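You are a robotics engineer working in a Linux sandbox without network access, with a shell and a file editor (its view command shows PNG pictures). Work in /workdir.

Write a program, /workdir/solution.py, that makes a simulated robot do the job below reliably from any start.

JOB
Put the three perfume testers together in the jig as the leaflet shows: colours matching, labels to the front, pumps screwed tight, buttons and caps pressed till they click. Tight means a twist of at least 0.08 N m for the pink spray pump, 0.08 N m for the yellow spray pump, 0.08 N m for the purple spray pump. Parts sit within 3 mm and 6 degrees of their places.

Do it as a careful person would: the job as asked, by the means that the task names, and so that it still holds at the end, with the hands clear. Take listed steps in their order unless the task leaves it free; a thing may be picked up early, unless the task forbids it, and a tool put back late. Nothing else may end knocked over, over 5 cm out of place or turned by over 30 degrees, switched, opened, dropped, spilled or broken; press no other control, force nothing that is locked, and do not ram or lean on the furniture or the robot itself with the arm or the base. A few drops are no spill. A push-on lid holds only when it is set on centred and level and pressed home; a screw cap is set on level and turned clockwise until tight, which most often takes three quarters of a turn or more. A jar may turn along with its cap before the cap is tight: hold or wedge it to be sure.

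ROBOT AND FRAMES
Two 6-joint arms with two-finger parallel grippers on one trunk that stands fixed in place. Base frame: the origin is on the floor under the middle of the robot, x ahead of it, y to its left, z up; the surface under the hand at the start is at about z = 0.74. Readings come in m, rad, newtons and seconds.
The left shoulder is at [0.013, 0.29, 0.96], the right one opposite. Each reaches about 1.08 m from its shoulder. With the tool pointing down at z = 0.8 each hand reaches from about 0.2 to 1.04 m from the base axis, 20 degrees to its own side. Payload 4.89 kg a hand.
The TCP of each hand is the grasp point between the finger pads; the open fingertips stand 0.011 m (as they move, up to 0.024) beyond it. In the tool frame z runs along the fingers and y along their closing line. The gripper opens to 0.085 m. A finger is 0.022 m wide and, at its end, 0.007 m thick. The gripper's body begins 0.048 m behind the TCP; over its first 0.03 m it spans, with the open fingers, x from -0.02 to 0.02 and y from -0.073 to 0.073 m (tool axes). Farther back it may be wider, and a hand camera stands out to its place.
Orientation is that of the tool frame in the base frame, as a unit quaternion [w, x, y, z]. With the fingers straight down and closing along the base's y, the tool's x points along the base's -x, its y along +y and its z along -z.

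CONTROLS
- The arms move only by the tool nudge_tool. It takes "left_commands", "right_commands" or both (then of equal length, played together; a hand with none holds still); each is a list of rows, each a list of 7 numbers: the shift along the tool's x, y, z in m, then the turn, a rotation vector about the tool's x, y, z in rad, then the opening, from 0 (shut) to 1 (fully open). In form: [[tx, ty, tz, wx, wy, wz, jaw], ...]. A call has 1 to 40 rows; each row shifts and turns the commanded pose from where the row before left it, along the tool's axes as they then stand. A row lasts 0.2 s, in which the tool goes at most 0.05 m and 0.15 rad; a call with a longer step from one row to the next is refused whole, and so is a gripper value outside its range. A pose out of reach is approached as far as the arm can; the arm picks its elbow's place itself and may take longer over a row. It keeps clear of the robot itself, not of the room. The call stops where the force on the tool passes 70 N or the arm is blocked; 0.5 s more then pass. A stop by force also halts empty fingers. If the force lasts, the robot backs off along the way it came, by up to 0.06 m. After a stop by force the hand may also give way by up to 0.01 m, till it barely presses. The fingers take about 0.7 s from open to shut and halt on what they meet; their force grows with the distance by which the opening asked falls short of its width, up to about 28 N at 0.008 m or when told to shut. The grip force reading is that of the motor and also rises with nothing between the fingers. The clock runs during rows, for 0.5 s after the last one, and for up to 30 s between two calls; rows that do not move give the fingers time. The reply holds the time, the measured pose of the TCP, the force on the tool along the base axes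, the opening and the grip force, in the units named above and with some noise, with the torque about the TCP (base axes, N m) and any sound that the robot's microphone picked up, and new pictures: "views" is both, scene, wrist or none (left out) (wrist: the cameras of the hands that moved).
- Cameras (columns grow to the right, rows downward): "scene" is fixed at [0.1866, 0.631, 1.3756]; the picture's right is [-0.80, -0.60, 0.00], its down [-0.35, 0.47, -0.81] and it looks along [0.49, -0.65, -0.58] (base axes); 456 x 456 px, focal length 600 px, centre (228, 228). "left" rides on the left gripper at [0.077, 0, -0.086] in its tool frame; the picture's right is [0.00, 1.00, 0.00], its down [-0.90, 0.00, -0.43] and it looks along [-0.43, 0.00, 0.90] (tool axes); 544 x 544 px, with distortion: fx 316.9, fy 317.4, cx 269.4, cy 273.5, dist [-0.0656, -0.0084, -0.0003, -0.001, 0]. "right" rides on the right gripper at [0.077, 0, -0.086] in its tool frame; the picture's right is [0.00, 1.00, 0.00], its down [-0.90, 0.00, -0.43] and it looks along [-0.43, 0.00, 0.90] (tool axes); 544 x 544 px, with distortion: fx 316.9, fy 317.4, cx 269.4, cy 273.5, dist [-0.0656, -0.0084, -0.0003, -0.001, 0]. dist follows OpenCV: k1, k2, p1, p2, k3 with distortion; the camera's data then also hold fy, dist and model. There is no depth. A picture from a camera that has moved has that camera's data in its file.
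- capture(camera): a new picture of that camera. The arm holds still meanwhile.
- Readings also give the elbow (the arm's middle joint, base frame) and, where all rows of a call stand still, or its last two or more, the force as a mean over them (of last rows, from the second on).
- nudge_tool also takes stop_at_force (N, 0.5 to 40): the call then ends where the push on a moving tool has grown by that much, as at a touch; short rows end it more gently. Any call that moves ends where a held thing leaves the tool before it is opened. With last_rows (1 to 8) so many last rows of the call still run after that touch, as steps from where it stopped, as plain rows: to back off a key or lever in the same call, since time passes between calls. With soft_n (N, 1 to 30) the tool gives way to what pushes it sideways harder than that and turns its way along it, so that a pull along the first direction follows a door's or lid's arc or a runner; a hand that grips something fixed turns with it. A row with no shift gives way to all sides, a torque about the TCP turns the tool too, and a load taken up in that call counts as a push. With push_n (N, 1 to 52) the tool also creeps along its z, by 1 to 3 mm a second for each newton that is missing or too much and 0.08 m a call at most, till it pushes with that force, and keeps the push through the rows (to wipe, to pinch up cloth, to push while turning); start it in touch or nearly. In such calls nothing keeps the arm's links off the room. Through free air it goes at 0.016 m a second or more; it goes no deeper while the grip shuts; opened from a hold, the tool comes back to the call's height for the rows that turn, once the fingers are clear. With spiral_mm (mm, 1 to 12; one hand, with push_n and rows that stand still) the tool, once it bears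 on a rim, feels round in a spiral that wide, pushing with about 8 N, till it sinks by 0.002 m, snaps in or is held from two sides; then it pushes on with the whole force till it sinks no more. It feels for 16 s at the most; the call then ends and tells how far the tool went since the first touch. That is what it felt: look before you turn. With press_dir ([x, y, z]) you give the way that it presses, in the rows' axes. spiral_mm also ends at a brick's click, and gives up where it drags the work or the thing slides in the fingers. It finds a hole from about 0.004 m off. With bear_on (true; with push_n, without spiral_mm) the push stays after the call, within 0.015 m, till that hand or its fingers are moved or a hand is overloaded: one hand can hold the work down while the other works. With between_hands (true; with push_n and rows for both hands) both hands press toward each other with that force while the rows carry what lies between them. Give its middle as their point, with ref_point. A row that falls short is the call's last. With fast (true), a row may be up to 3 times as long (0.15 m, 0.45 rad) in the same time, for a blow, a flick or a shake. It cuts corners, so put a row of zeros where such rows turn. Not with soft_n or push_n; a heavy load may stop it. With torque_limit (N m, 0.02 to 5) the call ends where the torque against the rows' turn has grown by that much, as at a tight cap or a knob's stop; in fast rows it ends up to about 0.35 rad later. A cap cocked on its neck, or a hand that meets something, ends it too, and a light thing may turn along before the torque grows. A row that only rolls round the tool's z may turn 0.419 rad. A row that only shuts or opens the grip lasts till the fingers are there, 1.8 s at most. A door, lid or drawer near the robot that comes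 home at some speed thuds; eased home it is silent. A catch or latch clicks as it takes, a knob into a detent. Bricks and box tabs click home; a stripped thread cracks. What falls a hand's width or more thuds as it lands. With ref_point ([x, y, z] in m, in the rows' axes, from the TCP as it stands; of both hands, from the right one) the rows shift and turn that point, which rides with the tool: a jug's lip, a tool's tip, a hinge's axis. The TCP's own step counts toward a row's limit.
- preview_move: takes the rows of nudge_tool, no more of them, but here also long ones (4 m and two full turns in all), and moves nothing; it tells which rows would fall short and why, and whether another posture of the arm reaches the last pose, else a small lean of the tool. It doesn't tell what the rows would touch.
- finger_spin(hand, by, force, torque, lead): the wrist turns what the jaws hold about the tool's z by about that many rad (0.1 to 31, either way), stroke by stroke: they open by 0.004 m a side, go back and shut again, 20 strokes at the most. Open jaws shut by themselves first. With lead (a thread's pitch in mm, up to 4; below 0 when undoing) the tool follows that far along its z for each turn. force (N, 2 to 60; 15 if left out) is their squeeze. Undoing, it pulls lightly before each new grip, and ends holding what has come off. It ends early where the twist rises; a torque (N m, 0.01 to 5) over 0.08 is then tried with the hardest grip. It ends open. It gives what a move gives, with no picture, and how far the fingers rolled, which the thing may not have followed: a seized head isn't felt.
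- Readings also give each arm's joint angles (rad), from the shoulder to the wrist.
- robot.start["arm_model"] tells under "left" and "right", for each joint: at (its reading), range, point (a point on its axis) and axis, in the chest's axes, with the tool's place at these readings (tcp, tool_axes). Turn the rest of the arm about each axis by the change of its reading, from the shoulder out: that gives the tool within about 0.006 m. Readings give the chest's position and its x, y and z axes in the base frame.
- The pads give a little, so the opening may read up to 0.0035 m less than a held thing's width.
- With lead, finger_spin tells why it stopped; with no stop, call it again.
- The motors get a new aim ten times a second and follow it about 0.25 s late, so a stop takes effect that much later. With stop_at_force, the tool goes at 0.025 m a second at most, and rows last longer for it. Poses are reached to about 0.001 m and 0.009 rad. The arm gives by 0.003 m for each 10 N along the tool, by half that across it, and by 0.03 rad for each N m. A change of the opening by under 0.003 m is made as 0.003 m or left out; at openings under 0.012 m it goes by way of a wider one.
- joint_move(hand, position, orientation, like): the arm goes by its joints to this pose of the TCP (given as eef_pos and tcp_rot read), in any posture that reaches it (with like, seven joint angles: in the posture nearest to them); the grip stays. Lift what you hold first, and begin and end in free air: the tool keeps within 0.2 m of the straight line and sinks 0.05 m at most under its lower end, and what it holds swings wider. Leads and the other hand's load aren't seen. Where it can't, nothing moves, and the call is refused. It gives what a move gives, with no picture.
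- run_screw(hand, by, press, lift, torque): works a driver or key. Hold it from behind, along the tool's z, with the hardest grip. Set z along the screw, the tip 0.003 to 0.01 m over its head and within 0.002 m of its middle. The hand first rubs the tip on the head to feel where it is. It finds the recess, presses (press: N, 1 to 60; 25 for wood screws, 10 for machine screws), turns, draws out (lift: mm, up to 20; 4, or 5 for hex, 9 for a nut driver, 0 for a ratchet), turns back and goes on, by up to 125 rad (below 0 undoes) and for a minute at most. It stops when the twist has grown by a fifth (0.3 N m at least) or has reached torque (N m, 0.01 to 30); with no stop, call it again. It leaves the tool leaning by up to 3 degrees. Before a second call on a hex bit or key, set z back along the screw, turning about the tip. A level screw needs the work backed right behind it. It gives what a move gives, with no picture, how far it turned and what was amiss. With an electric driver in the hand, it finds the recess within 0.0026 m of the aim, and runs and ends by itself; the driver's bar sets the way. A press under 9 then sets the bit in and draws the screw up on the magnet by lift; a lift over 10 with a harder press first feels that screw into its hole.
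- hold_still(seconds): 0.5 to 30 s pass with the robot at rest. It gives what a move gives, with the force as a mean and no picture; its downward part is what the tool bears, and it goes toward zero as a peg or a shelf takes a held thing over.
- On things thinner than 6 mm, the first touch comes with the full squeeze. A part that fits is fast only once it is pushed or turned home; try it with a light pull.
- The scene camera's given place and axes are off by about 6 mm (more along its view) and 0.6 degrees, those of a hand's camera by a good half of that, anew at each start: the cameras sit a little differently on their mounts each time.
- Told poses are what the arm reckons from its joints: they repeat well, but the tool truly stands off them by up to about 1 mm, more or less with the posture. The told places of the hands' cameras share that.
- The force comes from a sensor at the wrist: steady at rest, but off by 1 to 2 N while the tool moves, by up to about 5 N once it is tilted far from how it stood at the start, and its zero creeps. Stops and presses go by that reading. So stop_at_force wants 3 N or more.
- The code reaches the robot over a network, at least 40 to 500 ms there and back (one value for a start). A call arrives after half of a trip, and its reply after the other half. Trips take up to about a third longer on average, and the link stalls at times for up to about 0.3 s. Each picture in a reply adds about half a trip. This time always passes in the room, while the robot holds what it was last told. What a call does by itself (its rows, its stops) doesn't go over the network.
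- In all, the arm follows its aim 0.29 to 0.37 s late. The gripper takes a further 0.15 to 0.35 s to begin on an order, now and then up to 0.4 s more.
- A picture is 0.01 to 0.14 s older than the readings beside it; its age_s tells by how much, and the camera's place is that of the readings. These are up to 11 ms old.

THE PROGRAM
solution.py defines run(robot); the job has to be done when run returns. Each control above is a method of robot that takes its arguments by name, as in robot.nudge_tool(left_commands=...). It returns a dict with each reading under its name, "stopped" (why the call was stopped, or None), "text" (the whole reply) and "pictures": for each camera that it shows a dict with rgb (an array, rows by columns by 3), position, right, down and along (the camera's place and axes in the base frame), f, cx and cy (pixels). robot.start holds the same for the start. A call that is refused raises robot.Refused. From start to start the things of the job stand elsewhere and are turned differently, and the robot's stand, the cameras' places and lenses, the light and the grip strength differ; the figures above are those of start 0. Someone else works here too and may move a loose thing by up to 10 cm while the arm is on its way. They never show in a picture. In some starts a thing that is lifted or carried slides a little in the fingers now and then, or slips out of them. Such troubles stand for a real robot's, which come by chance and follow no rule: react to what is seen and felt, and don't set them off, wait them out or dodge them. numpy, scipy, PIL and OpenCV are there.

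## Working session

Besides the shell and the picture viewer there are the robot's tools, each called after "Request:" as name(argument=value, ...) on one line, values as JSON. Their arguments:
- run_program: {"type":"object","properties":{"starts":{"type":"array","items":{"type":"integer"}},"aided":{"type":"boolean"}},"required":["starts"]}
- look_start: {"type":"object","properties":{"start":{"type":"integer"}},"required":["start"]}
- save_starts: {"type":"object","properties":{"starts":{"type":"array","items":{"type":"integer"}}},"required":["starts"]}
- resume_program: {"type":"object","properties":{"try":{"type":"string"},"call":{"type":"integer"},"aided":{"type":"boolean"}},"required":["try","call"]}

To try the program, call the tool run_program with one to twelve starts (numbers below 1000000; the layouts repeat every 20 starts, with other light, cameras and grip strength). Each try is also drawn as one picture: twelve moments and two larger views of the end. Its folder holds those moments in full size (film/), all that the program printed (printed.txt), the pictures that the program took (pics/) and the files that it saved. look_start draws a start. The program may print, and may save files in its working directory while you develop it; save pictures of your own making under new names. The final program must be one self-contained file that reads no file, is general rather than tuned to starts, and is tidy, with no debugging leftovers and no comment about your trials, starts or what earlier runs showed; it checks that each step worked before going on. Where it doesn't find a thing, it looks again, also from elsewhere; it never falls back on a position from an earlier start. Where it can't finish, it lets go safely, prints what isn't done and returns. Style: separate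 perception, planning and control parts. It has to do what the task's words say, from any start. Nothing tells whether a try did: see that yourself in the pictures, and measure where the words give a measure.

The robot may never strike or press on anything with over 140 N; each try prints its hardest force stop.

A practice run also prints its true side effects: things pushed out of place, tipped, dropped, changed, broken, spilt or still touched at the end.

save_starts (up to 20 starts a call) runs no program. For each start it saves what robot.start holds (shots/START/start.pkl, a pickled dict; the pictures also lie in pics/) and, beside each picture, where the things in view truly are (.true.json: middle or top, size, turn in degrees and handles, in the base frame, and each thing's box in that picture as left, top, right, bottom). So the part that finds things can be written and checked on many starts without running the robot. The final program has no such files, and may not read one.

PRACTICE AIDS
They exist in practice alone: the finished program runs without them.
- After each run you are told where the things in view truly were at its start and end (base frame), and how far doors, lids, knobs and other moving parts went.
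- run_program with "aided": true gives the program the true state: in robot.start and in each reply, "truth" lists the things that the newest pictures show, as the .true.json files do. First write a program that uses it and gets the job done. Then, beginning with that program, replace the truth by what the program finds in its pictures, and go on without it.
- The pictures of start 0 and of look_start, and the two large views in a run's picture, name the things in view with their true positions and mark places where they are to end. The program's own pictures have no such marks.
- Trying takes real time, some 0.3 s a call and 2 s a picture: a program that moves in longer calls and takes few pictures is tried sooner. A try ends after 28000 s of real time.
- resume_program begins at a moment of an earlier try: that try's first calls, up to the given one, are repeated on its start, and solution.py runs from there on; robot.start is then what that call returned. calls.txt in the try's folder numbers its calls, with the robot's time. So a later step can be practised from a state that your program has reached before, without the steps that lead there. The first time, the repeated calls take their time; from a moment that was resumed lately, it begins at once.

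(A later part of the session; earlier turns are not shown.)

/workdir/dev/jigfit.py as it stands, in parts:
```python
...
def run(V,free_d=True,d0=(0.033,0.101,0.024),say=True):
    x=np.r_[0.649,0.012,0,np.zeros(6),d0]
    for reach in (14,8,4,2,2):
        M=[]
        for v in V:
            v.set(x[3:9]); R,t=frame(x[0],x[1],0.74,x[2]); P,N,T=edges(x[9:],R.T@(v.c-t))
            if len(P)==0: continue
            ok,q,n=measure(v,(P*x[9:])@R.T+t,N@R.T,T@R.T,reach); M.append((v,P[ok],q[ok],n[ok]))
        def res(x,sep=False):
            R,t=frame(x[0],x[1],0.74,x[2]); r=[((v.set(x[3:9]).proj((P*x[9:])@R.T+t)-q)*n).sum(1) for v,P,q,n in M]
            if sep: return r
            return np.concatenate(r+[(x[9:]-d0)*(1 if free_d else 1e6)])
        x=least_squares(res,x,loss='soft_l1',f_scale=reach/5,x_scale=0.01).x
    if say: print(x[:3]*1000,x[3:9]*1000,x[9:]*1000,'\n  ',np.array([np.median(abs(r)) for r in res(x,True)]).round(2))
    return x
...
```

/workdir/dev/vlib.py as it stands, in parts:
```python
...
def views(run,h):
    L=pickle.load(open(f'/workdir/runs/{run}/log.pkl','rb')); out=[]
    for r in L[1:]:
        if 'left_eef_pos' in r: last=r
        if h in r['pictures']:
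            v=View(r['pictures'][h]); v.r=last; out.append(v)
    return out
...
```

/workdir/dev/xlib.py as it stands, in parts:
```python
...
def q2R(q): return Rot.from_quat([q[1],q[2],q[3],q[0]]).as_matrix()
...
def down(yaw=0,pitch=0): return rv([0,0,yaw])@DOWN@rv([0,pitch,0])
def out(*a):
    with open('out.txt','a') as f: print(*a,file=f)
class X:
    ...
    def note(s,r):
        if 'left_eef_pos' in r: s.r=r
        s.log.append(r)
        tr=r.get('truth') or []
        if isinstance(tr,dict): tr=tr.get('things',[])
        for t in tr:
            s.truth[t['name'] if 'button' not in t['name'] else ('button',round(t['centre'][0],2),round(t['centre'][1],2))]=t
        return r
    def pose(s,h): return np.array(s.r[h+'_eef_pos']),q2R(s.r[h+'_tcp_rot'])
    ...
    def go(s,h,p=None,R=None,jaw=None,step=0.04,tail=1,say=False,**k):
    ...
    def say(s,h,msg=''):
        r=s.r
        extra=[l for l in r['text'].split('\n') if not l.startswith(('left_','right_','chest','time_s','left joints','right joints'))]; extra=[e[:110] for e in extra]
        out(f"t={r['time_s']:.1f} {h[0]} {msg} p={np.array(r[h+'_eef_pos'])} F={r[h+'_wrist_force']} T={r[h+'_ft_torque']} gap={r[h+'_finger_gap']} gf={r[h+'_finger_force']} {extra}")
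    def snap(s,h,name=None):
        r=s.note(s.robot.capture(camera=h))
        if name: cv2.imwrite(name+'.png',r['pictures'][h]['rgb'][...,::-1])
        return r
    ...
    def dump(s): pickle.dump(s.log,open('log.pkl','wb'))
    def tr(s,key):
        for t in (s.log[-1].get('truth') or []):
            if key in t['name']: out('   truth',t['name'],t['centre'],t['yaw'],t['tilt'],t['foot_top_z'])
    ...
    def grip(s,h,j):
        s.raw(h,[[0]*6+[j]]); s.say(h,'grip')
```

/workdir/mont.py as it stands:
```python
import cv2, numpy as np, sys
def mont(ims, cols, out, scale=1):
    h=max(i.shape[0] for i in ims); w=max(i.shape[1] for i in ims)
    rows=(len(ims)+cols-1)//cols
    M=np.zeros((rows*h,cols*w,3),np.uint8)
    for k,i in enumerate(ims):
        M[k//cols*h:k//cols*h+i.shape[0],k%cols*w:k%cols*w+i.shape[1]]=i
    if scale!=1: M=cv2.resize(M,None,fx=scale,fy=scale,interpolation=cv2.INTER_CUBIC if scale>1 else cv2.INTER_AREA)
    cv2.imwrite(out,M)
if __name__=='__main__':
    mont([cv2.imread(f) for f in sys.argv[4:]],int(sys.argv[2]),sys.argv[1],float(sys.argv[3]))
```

```bash
cd /workdir/runs/007*; pwd; grep -v "0.747\]" out.txt | sed 's/T=\[[^]]*\]//; s/: the force on the tool changed.*//'; python3 ../../mont.py ../../v/a.png 4 0.85 b2_{pre,grip,high,over,push,done}.png cap_{pre,grip,high,over,push,done}.png
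```

```text
/workdir/runs/007_start0
t=201.2 r go err [ 0.8 -0.3  0.5] [0.004 0.    0.006] p=[ 0.7988 -0.3313  0.8275] F=[-0.6, -0.4, 0.5]  gap=0.0425 gf=0.1 []
t=202.6 r grip p=[ 0.7988 -0.3313  0.8277] F=[-0.6, -0.2, 0.9]  gap=0.0248 gf=27.8 []
   truth yellow spray pump [0.798, -0.331, 0.79] -81.0 0 [0.752, 0.828]
t=208.1 r go err [ 0.2 -0.7  0.4] [0.004 0.    0.004] p=[ 0.6514 -0.0002  0.9054] F=[-0.5, -0.6, 0.1]  gap=0.0245 gf=28.4 []
   truth yellow spray pump [0.651, -0.001, 0.868] -76.0 0 [0.83, 0.906]
t=211.7 r go err [ 0.  -0.8 18.7] [0.004 0.    0.006] p=[ 0.6512 -0.0003  0.8387] F=[-0.9, -0.2, 1.2]  gap=0.0245 gf=28.0 ['stopped in row 3 (right hand)
   truth yellow spray pump [0.651, 0.0, 0.801] -76.0 0 [0.763, 0.839]
t=271.3 r spin p=[0.6504 0.0005 0.8346] F=[-1.3, -0.1, 0.0]  gap=0.0374 gf=0.1 ['fingers rolled: 12.095', 'strokes: 7', 'stopped: the twist at the wrist rose to the torque asked for']
   truth yellow spray pump [0.65, 0.0, 0.797] -75.0 0 [0.759, 0.835]
t=276.6 r go err [-1.1 -0.4  1. ] [-0.004  0.    -0.006] p=[ 0.7799 -0.2164  0.828 ] F=[-1.2, -0.4, 0.3]  gap=0.0425 gf=0.0 []
t=278.6 r grip p=[ 0.7799 -0.2164  0.8281] F=[-1.3, -0.4, 0.6]  gap=0.0245 gf=27.7 []
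   truth purple spray pump [0.781, -0.217, 0.79] -81.0 0 [0.752, 0.828]
t=283.1 r go err [-1.3  0.8  0.9] [-0.004 -0.002 -0.006] p=[ 0.6484 -0.0662  0.9059] F=[-1.0, -0.3, 0.7]  gap=0.0245 gf=28.4 []
   truth purple spray pump [0.649, -0.067, 0.868] -81.0 0 [0.83, 0.906]
t=286.7 r go err [-0.7 -0.8 19.9] [-0.006 -0.002 -0.008] p=[ 0.649  -0.0678  0.8399] F=[0.3, -3.0, 1.1]  gap=0.0245 gf=27.6 ['stopped in row 3 (right hand)
   truth purple spray pump [0.65, -0.069, 0.801] -80.0 1 [0.763, 0.84]
t=347.9 r spin p=[ 0.6488 -0.0703  0.8365] F=[-0.3, -0.3, 0.4]  gap=0.0371 gf=0.0 ['fingers rolled: 12.636', 'strokes: 7', 'stopped: the twist at the wrist rose to the torque asked for']
   truth purple spray pump [0.65, -0.07, 0.797] -75.0 0 [0.759, 0.835]
t=354.5 r go err [ 0.1 -0.1  0.3] [ 0.    -0.004  0.002] p=[ 0.6741 -0.1931  0.7653] F=[-1.0, 0.3, 0.7]  gap=0.0371 gf=0.1 []
t=356.0 r grip p=[ 0.6742 -0.1932  0.7653] F=[-0.8, 0.1, 0.7]  gap=0.0144 gf=28.1 []
t=361.2 r go err [-0.2  0.1  0.1] [ 0.    -0.004  0.002] p=[0.6495 0.0706 0.8681] F=[-0.5, -0.1, 0.7]  gap=0.0144 gf=28.0 []
   truth spray button [0.649, 0.07, 0.85] -133.0 0 [0.843, 0.857]
t=362.9 r go err [ 0.3 -0.2 24.3] [ 0.    -0.004  0.002] p=[0.65   0.0703 0.8543] F=[-0.5, -0.9, 0.8]  gap=0.0144 gf=27.7 ['heard: snap', 'stopped in row 1 (right hand)
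   truth spray button [0.65, 0.07, 0.836] -133.0 0 [0.829, 0.843]
t=364.3 r go err [ 0.4 -0.5 23. ] [ 0.    -0.004  0.002] p=[0.6501 0.07   0.853 ] F=[-0.5, 0.2, -0.3]  gap=0.0144 gf=27.7 ['stopped in row 1 (right hand)
   truth spray button [0.65, 0.07, 0.836] -134.0 0 [0.829, 0.843]
t=365.6 r grip p=[0.649  0.0705 0.8536] F=[-0.8, 0.0, 0.8]  gap=0.0299 gf=0.0 []
   truth spray button [0.65, 0.07, 0.836] -135.0 0 [0.829, 0.843]
t=371.9 r go err [-0.1 -0.7  1.3] [ 0.    -0.004  0.002] p=[ 0.5379 -0.0987  0.7663] F=[-0.9, -0.7, 0.7]  gap=0.0382 gf=0.0 []
t=373.4 r grip p=[ 0.538  -0.0987  0.7662] F=[-0.5, -0.3, 0.7]  gap=0.0148 gf=27.3 []
t=378.0 r go err [-0.2 -0.5  1.4] [ 0.    -0.004  0.002] p=[ 0.6505 -0.      0.8694] F=[-0.6, -0.4, 0.4]  gap=0.0148 gf=27.8 []
   truth spray button [0.651, 0.0, 0.85] -97.0 0 [0.843, 0.857]
   truth spray button [0.65, 0.07, 0.836] -135.0 0 [0.829, 0.843]
t=379.6 r go err [-0.6 -0.6 25.2] [ 0.    -0.004  0.002] p=[ 0.6501 -0.0001  0.8552] F=[-0.4, 0.1, -0.7]  gap=0.0148 gf=28.1 ['heard: snap', 'stopped in row 1 (right hand)
   truth spray button [0.651, 0.0, 0.836] -97.0 0 [0.829, 0.843]
   truth spray button [0.65, 0.07, 0.836] -135.0 0 [0.829, 0.843]
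t=381.1 r go err [-0.6 -0.1 24. ] [ 0.    -0.004  0.002] p=[0.6501 0.0004 0.854 ] F=[-1.2, -0.5, -0.6]  gap=0.0144 gf=28.1 ['stopped in row 1 (right hand)
   truth spray button [0.65, 0.0, 0.838] -103.0 0 [0.831, 0.845]
   truth spray button [0.65, 0.07, 0.836] -135.0 0 [0.829, 0.843]
t=382.7 r grip p=[0.6502 0.0005 0.8551] F=[-1.4, -0.8, 0.6]  gap=0.0299 gf=0.1 []
   truth spray button [0.65, 0.0, 0.836] -103.0 0 [0.829, 0.843]
   truth spray button [0.65, 0.07, 0.836] -135.0 0 [0.829, 0.843]
t=389.4 r go err [ 0.1 -0.2  1.2] [0.    0.    0.002] p=[ 0.5131 -0.2712  0.7662] F=[-1.5, -0.4, 0.7]  gap=0.0382 gf=0.1 []
t=390.7 r grip p=[ 0.5131 -0.2712  0.7661] F=[-1.1, -0.3, 0.9]  gap=0.0148 gf=27.7 []
t=395.9 r go err [-0.1  0.2  1.5] [0.    0.    0.002] p=[ 0.6496 -0.0673  0.8695] F=[-0.9, -0.5, 0.9]  gap=0.0148 gf=27.7 []
   truth spray button [0.65, 0.0, 0.836] -103.0 0 [0.829, 0.843]
   truth spray button [0.65, 0.07, 0.836] -135.0 0 [0.829, 0.843]
   truth spray button [0.65, -0.067, 0.85] -86.0 0 [0.843, 0.857]
t=397.3 r go err [-0.2  0.1 31. ] [0.    0.    0.002] p=[ 0.6495 -0.0674  0.861 ] F=[-0.9, -0.5, 0.9]  gap=0.0148 gf=27.8 ['stopped in row 1 (right hand)
   truth spray button [0.65, 0.0, 0.836] -103.0 0 [0.829, 0.843]
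   truth spray button [0.65, 0.07, 0.836] -135.0 0 [0.829, 0.843]
   truth spray button [0.65, -0.067, 0.842] -86.0 0 [0.835, 0.849]
t=398.6 r go err [-0.2  0.5 30.5] [0.    0.    0.002] p=[ 0.6495 -0.067   0.8605] F=[-0.5, -0.6, -0.5]  gap=0.0148 gf=27.6 ['stopped in row 1 (right hand)
   truth spray button [0.65, 0.0, 0.836] -103.0 0 [0.829, 0.843]
   truth spray button [0.65, 0.07, 0.836] -135.0 0 [0.829, 0.843]
   truth spray button [0.649, -0.067, 0.843] -86.0 1 [0.836, 0.851]
t=400.0 r grip p=[ 0.6495 -0.067   0.8607] F=[-0.5, -0.6, -0.5]  gap=0.0299 gf=0.0 []
   truth spray button [0.65, 0.0, 0.836] -103.0 0 [0.829, 0.843]
   truth spray button [0.65, 0.07, 0.836] -135.0 0 [0.829, 0.843]
   truth spray button [0.647, -0.06, 0.832] -166.0 90 [0.823, 0.841]
t=406.5 l go err [-0.4 -0.3  0.2] [ 0.002  0.    -0.004] p=[0.5726 0.3027 0.7782] F=[0.3, 0.2, 0.4]  gap=0.059 gf=0.1 []
t=408.5 l grip p=[0.5726 0.3028 0.7782] F=[0.7, 0.3, 0.6]  gap=0.0328 gf=27.6 []
t=413.9 l go err [ 0.   0.1 -0.1] [ 0.002 -0.002 -0.004] p=[0.6497 0.0706 0.8899] F=[0.2, 0.3, 0.1]  gap=0.0328 gf=27.3 []
   truth pink tester cap [0.65, 0.07, 0.872] -112.0 0 [0.852, 0.893]
t=416.7 l go err [ 0.4 -0.4 18.4] [ 0.002 -0.002 -0.004] p=[0.6501 0.0701 0.8484] F=[0.3, 0.2, 0.8]  gap=0.0328 gf=28.1 ['stopped in row 2 (left hand)
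   truth pink tester cap [0.651, 0.07, 0.831] -112.0 0 [0.81, 0.851]
t=418.0 l go err [ 0.5 -0.3 17.6] [ 0.002  0.    -0.004] p=[0.6502 0.0702 0.8476] F=[0.1, -0.1, -1.0]  gap=0.0328 gf=27.5 ['heard: snap', 'stopped in row 1 (left hand)
   truth pink tester cap [0.651, 0.07, 0.83] -112.0 0 [0.809, 0.85]
t=419.4 l grip p=[0.6502 0.0702 0.8476] F=[0.2, 0.3, 0.2]  gap=0.0468 gf=0.1 []
   truth pink tester cap [0.65, 0.07, 0.83] -112.0 0 [0.809, 0.85]
```

View /workdir/v/a.png

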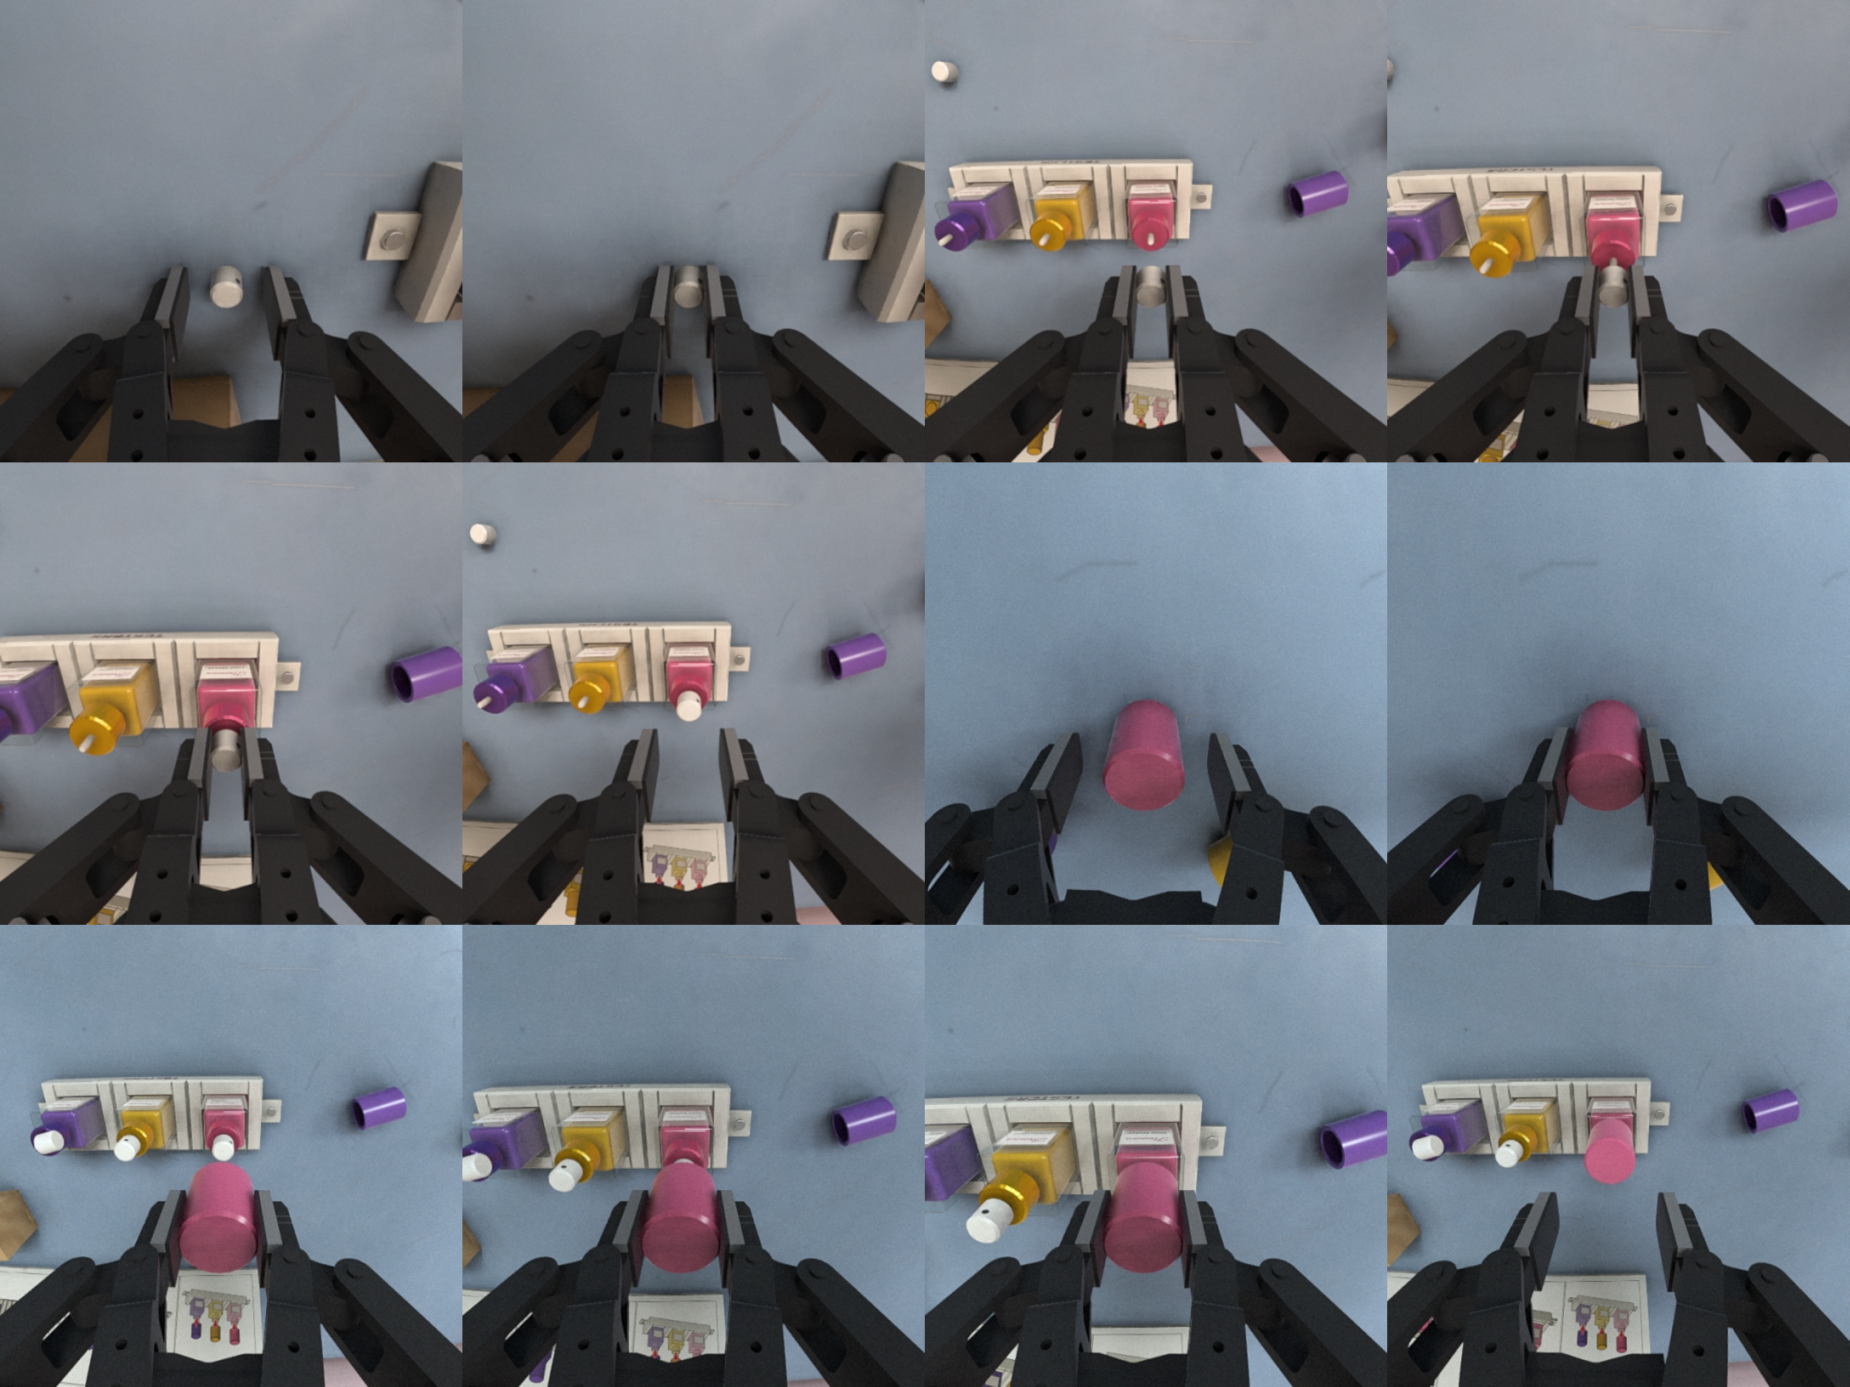

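```bash
cd /workdir; grep -n "39[3-7]\.\|41[2-4]\." runs/007_start0/calls.txt | tr '\n' ';'; cat > dev/e6.py <<'E'
def run(robot):
    x=X(robot); h='right'; x.jaw[h]=0
    J=np.array([0.6497,-0.0695]); R=down(0)
    for off in ((0.0025,0),(-0.0025,0),(0,-0.0028),(0.002,0),(-0.002,0),(0,0.0015),(0,-0.002),(0.0015,0),(-0.0015,0),(0,0.001)):
        q=list(J+off)
        x.go(h,q+[0.868],R)
        r=x.go(h,q+[0.845],R,stop_at_force=3); x.say(h,f'{off} {(x.pose(h)[0][:2]-J)*1000}')
        if x.pose(h)[0][2]<0.858: break
        x.go(h,q+[0.868],R)
    x.tr('button')
    x.grip(h,0.5); x.go(h,list(J)+[0.88],R)
    x.go(h,list(J+[-0.0003,-0.0005])+[0.834],R)
    for t in (0.12,0.16,0.2,0.25,0.3,0.4,0.6):
        r=x.note(robot.finger_spin(hand=h,by=2,force=20,torque=t,lead=0.1)); x.say(h,f'spin {t}'); x.tr('purple spray'); x.tr('violet')
    x.dump()
E
cat dev/xlib.py dev/e6.py > solution.py
```

```text
186:186 394.7 s nudge_tool;187:187 394.8 s capture;188:188 395.9 s nudge_tool;189:189 395.9 s capture;190:190 397.3 s nudge_tool;191:191 397.4 s capture;204:204 412.5 s nudge_tool;205:205 412.6 s capture;206:206 413.9 s nudge_tool;207:207 413.9 s capture;
```

Request:
resume_program(try="runs/007_start0", call=188, aided=true)

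```text
start 0: the program ran to its end; ended at 468 s after 12 calls; force stops 3, the hardest at 70 N; side effects: none; picture: runs/008_start0/film.png
truly, at the start (base frame, m): rose tester bottle middle [0.569, 0.193, 0.777], turned -105.0 degrees; mimosa tester bottle middle [0.794, 0.074, 0.777], turned -87.0 degrees; violet tester bottle middle [0.736, 0.217, 0.777], turned -156.0 degrees; pink spray pump middle [0.789, -0.273, 0.79], turned -82.0 degrees; spray button middle [0.538, -0.098, 0.747], turned -96.0 degrees; pink tester cap middle [0.573, 0.303, 0.76], turned -112.0 degrees; yellow spray pump middle [0.798, -0.331, 0.79], turned -82.0 degrees; spray button middle [0.674, -0.193, 0.747], turned -133.0 degrees; yellow tester cap middle [0.658, 0.367, 0.756], turned -44.0 degrees; purple spray pump middle [0.781, -0.216, 0.79], turned -82.0 degrees; spray button middle [0.513, -0.271, 0.747], turned -86.0 degrees; purple tester cap middle [0.643, 0.222, 0.756], turned -71.0 degrees; pump block middle [0.789, -0.273, 0.771], turned -82.0 degrees
truly, at the end (base frame, m): rose tester bottle middle [0.65, 0.067, 0.787], turned -90.0 degrees; mimosa tester bottle middle [0.65, 0.0, 0.785], turned -90.0 degrees; violet tester bottle middle [0.65, -0.07, 0.785], turned -91.0 degrees; pink spray pump middle [0.65, 0.066, 0.799], turned -79.0 degrees; spray button middle [0.538, -0.098, 0.747], turned -96.0 degrees; pink tester cap middle [0.573, 0.303, 0.76], turned -112.0 degrees; yellow spray pump middle [0.65, 0.0, 0.797], turned -75.0 degrees; spray button middle [0.674, -0.193, 0.747], turned -133.0 degrees; yellow tester cap middle [0.658, 0.367, 0.756], turned -44.0 degrees; purple spray pump middle [0.781, -0.216, 0.79], turned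 -82.0 degrees; spray button middle [0.777, -0.11, 0.747], turned 122.0 degrees; purple tester cap middle [0.643, 0.222, 0.756], turned -71.0 degrees; pump block middle [0.789, -0.273, 0.771], turned -82.0 degrees; leaflet middle [0.976, -0.094, 0.873], turned -89.0 degrees
```

```bash
cd /workdir/runs/008*; grep -v "0.747\]" out.txt | sed 's/: the force on the tool changed.*//; s/gf=[0-9.]*//'
```

```text
t=341.7 r (0.0025, 0) [ 2.3 -0.8] p=[ 0.652  -0.0703  0.846 ] F=[-1.0, -0.8, 1.7] T=[0.08, -0.12, 0.03] gap=0.014  ['stops so far: 3, the hardest at 70 N', 'stopped in row 2 (right hand)
   truth spray button [0.666, -0.07, 0.829] -180.0 91 [0.82, 0.838]
t=343.2 r grip p=[ 0.652  -0.0703  0.8459] F=[-1.2, -0.6, 1.1] T=[0.06, -0.17, 0.03] gap=0.0425  ['stops so far: 3, the hardest at 70 N']
t=358.5 r spin 0.12 p=[ 0.6497 -0.0706  0.8342] F=[-0.7, 0.0, 0.8] T=[-0.03, -0.09, 0.04] gap=0.0266  ['stops so far: 3, the hardest at 70 N', 'fingers rolled: 0.105', 'strokes: 2', 'stopped: the twist at the wrist rose to the torque asked for']
   truth violet tester bottle [0.65, -0.07, 0.785] -90.0 0 [0.748, 0.822]
t=370.8 r spin 0.16 p=[ 0.65   -0.0702  0.8345] F=[-1.1, -1.4, 0.2] T=[0.17, -0.15, 0.0] gap=0.0263  ['stops so far: 3, the hardest at 70 N', 'fingers rolled: 0.017', 'strokes: 2', 'stopped: the twist at the wrist rose to the torque asked for']
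   truth violet tester bottle [0.65, -0.07, 0.785] -89.0 0 [0.748, 0.822]
t=384.7 r spin 0.2 p=[ 0.6502 -0.0704  0.8345] F=[-0.9, -0.4, 0.7] T=[0.04, -0.14, 0.01] gap=0.0259  ['stops so far: 3, the hardest at 70 N', 'fingers rolled: 0.367', 'strokes: 2', 'stopped: the twist at the wrist rose to the torque asked for']
   truth violet tester bottle [0.65, -0.07, 0.785] -89.0 0 [0.748, 0.822]
t=398.9 r spin 0.25 p=[ 0.6498 -0.0705  0.8344] F=[-1.0, -0.1, 0.0] T=[-0.01, -0.14, 0.03] gap=0.0259  ['stops so far: 3, the hardest at 70 N', 'fingers rolled: 0.611', 'strokes: 2', 'stopped: the twist at the wrist rose to the torque asked for']
   truth violet tester bottle [0.65, -0.07, 0.785] -89.0 0 [0.748, 0.822]
t=421.7 r spin 0.3 p=[ 0.6493 -0.0695  0.8346] F=[-0.5, -0.8, 0.1] T=[0.1, -0.05, 0.03] gap=0.0259  ['stops so far: 3, the hardest at 70 N', 'fingers rolled: 2.007', 'strokes: 3']
   truth violet tester bottle [0.65, -0.07, 0.785] -91.0 0 [0.748, 0.822]
t=444.4 r spin 0.4 p=[ 0.6497 -0.0702  0.835 ] F=[-0.5, -0.6, 0.0] T=[0.06, -0.07, 0.03] gap=0.0263  ['stops so far: 3, the hardest at 70 N', 'fingers rolled: 2.007', 'strokes: 3']
   truth violet tester bottle [0.65, -0.07, 0.785] -91.0 0 [0.748, 0.822]
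t=467.5 r spin 0.6 p=[ 0.6493 -0.0693  0.8344] F=[-0.4, -0.7, 0.8] T=[0.07, -0.04, 0.01] gap=0.0263  ['stops so far: 3, the hardest at 70 N', 'fingers rolled: 2.007', 'strokes: 3']
   truth violet tester bottle [0.65, -0.07, 0.785] -91.0 0 [0.748, 0.822]
```

```bash
cd /workdir
cat > /tmp/t.py <<'E'
import sys; sys.path.insert(0,'/workdir/dev'); sys.path.insert(0,'/workdir')
from vlib import *
L=pickle.load(open('runs/005_start0/log.pkl','rb'))
last=None
for r in L:
    if 'left_eef_pos' in r: last=r
    for t in r.get('truth') or []:
        if 'violet' in t['name'] and 60<last['time_s']<72: print(last['time_s'],last['left_eef_pos'],t['centre'],list(r['pictures']))
for run,h in (('004_start20','left'),('007_start0','right')):
    M=np.array([q2R(v.r[h+'_tcp_rot']).T@(v.c0-v.r[h+'_eef_pos']) for v in views(run,h)])*1000
    print(M.mean(0),M.std(0),abs(M-M.mean(0)).max(0))
for run,h in (('003_start0','right'),('004_start0','left'),('004_start20','right')):
    for v in views(run,h)[:9]:
        m=np.median(v.rgb[:200].reshape(-1,3),0); print(run,h,m,np.log(m/m[1])[[0,2]].round(3))
E
python3 /tmp/t.py; sed -i 's/x=np.r_\[0.649,0.012,0/x=np.r_[0.649,0.001,0/' dev/jigfit.py; python3 dev/jigfit.py | grep -v "^ "
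```

```text
60.1 [0.6497, 0.0004, 0.8] [0.736, 0.217, 0.777] []
60.1 [0.6497, 0.0004, 0.8] [0.736, 0.217, 0.777] ['left']
61.5 [0.6497, 0.0005, 0.8] [0.736, 0.217, 0.777] []
62.7 [0.6491, 0.0008, 0.86] [0.736, 0.217, 0.777] []
62.7 [0.6491, 0.0008, 0.86] [0.736, 0.217, 0.777] ['left']
64.1 [0.6495, -0.0, 0.9203] [0.736, 0.217, 0.777] []
66.8 [0.7369, 0.2169, 0.9186] [0.736, 0.217, 0.777] []
68.1 [0.736, 0.2177, 0.85] [0.774, 0.262, 0.777] []
68.1 [0.736, 0.2177, 0.85] [0.776, 0.265, 0.777] ['left']
69.4 [0.7353, 0.2169, 0.7925] [0.799, 0.293, 0.777] []
70.5 [0.737, 0.2169, 0.7915] [0.799, 0.293, 0.777] []
71.6 [0.7355, 0.2171, 0.7924] [0.799, 0.293, 0.777] []
71.6 [0.7355, 0.2171, 0.7924] [0.799, 0.293, 0.777] ['left']
[ 76.4816  -0.0225 -85.1536] [0.2283 0.2731 0.1771] [0.68   0.607  0.3597]
[ 76.518   -0.1209 -86.4225] [0.189  0.1448 0.1874] [0.3824 0.3261 0.3832]
003_start0 right [156. 162. 171.] [-0.038  0.054]
003_start0 right [149. 154. 162.] [-0.033  0.051]
003_start0 right [143. 147. 154.] [-0.028  0.047]
003_start0 right [127. 120. 122.] [0.057 0.017]
003_start0 right [167. 174. 183.] [-0.041  0.05 ]
003_start0 right [146. 152. 161.] [-0.04   0.058]
003_start0 right [145. 152. 161.] [-0.047  0.058]
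004_start0 left [139. 160. 179.] [-0.141  0.112]
004_start0 left [133. 153. 171.] [-0.14   0.111]
004_start0 left [130. 150. 168.] [-0.143  0.113]
004_start0 left [129. 149. 166.] [-0.144  0.108]
004_start0 left [129. 147. 162.] [-0.131  0.097]
004_start0 left [119. 136. 149.] [-0.134  0.091]
004_start0 left [127. 146. 162.] [-0.139  0.104]
004_start0 left [121. 140. 156.] [-0.146  0.108]
004_start0 left [125. 143. 161.] [-0.135  0.119]
004_start20 right [111. 122. 126.] [-0.094  0.032]
004_start20 right [122. 135. 140.] [-0.101  0.036]
004_start20 right [120. 133. 138.] [-0.103  0.037]
004_start20 right [117. 129. 133.] [-0.098  0.031]
004_start20 right [109. 118. 117.] [-0.079 -0.009]
004_start20 right [106. 114. 116.] [-0.073  0.017]
004_start20 right [121. 133. 136.] [-0.095  0.022]
004_start20 right [117. 129. 134.] [-0.098  0.038]
004_start20 right [115. 127. 132.] [-0.099  0.039]
[649.4324   0.1473  -0.127 ] [ 4.7758  0.1017  3.3085  0.1406 -4.4193 -0.1947] [ 34.6343 104.1603  22.3483] 
[649.8071   0.0491  -0.457 ] [ 1.3645 -0.834  -0.9463  0.9795  1.2677  9.2493] [ 34.5754 104.1394  23.415 ] 
[650.1957   0.9698   0.6131] [-2.9985 -0.9696  0.2534 -0.5073  2.9481  0.4435] [ 34.6467 104.0543  22.6521] 
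[649.4283   0.6068  -2.3171] [-0.1289 -0.2048 -3.5158 -6.4723 -2.448   4.1412] [ 34.4311 104.0503  24.3261] 
```

```bash
cd /workdir; cat > dev/e7.py <<'E'
def run(robot):
    x=X(robot); R=down(0)
    x.go('right',[0.45,-0.48,1.03],R)
    for p in ([0.52,0.10,1.03],[0.50,0.40,1.03],[0.76,0.40,1.04],[0.76,0.12,1.04]):
        x.go('left',p,R,tail=2); x.snap('left')
    rng=np.random.default_rng(1)
    for n,t in list(x.truth.items()):
        if 'tester' in t['name'] and t['centre'][0]<0.9:
            x.go('left',[t['centre'][0]-0.01,t['centre'][1],0.90],down(rng.uniform(-0.6,0.6)),tail=2); x.snap('left')
    x.go('left',[0.6,0.2,1.0],R); x.go('left',[0.45,0.48,1.03],R)
    for p in ([0.50,-0.35,1.03],[0.52,-0.12,1.03],[0.76,-0.28,1.04]):
        x.go('right',p,R,tail=2); x.snap('right')
    for n,t in list(x.truth.items()):
        if 'pink spray' in t['name'] or 'button' in t['name']:
            x.go('right',[t['centre'][0]-0.01,t['centre'][1],0.885],down(rng.uniform(-0.6,0.6)),tail=2); x.snap('right')
    x.dump()
E
cat dev/xlib.py dev/e7.py > solution.py
```

```text
(no output)
```

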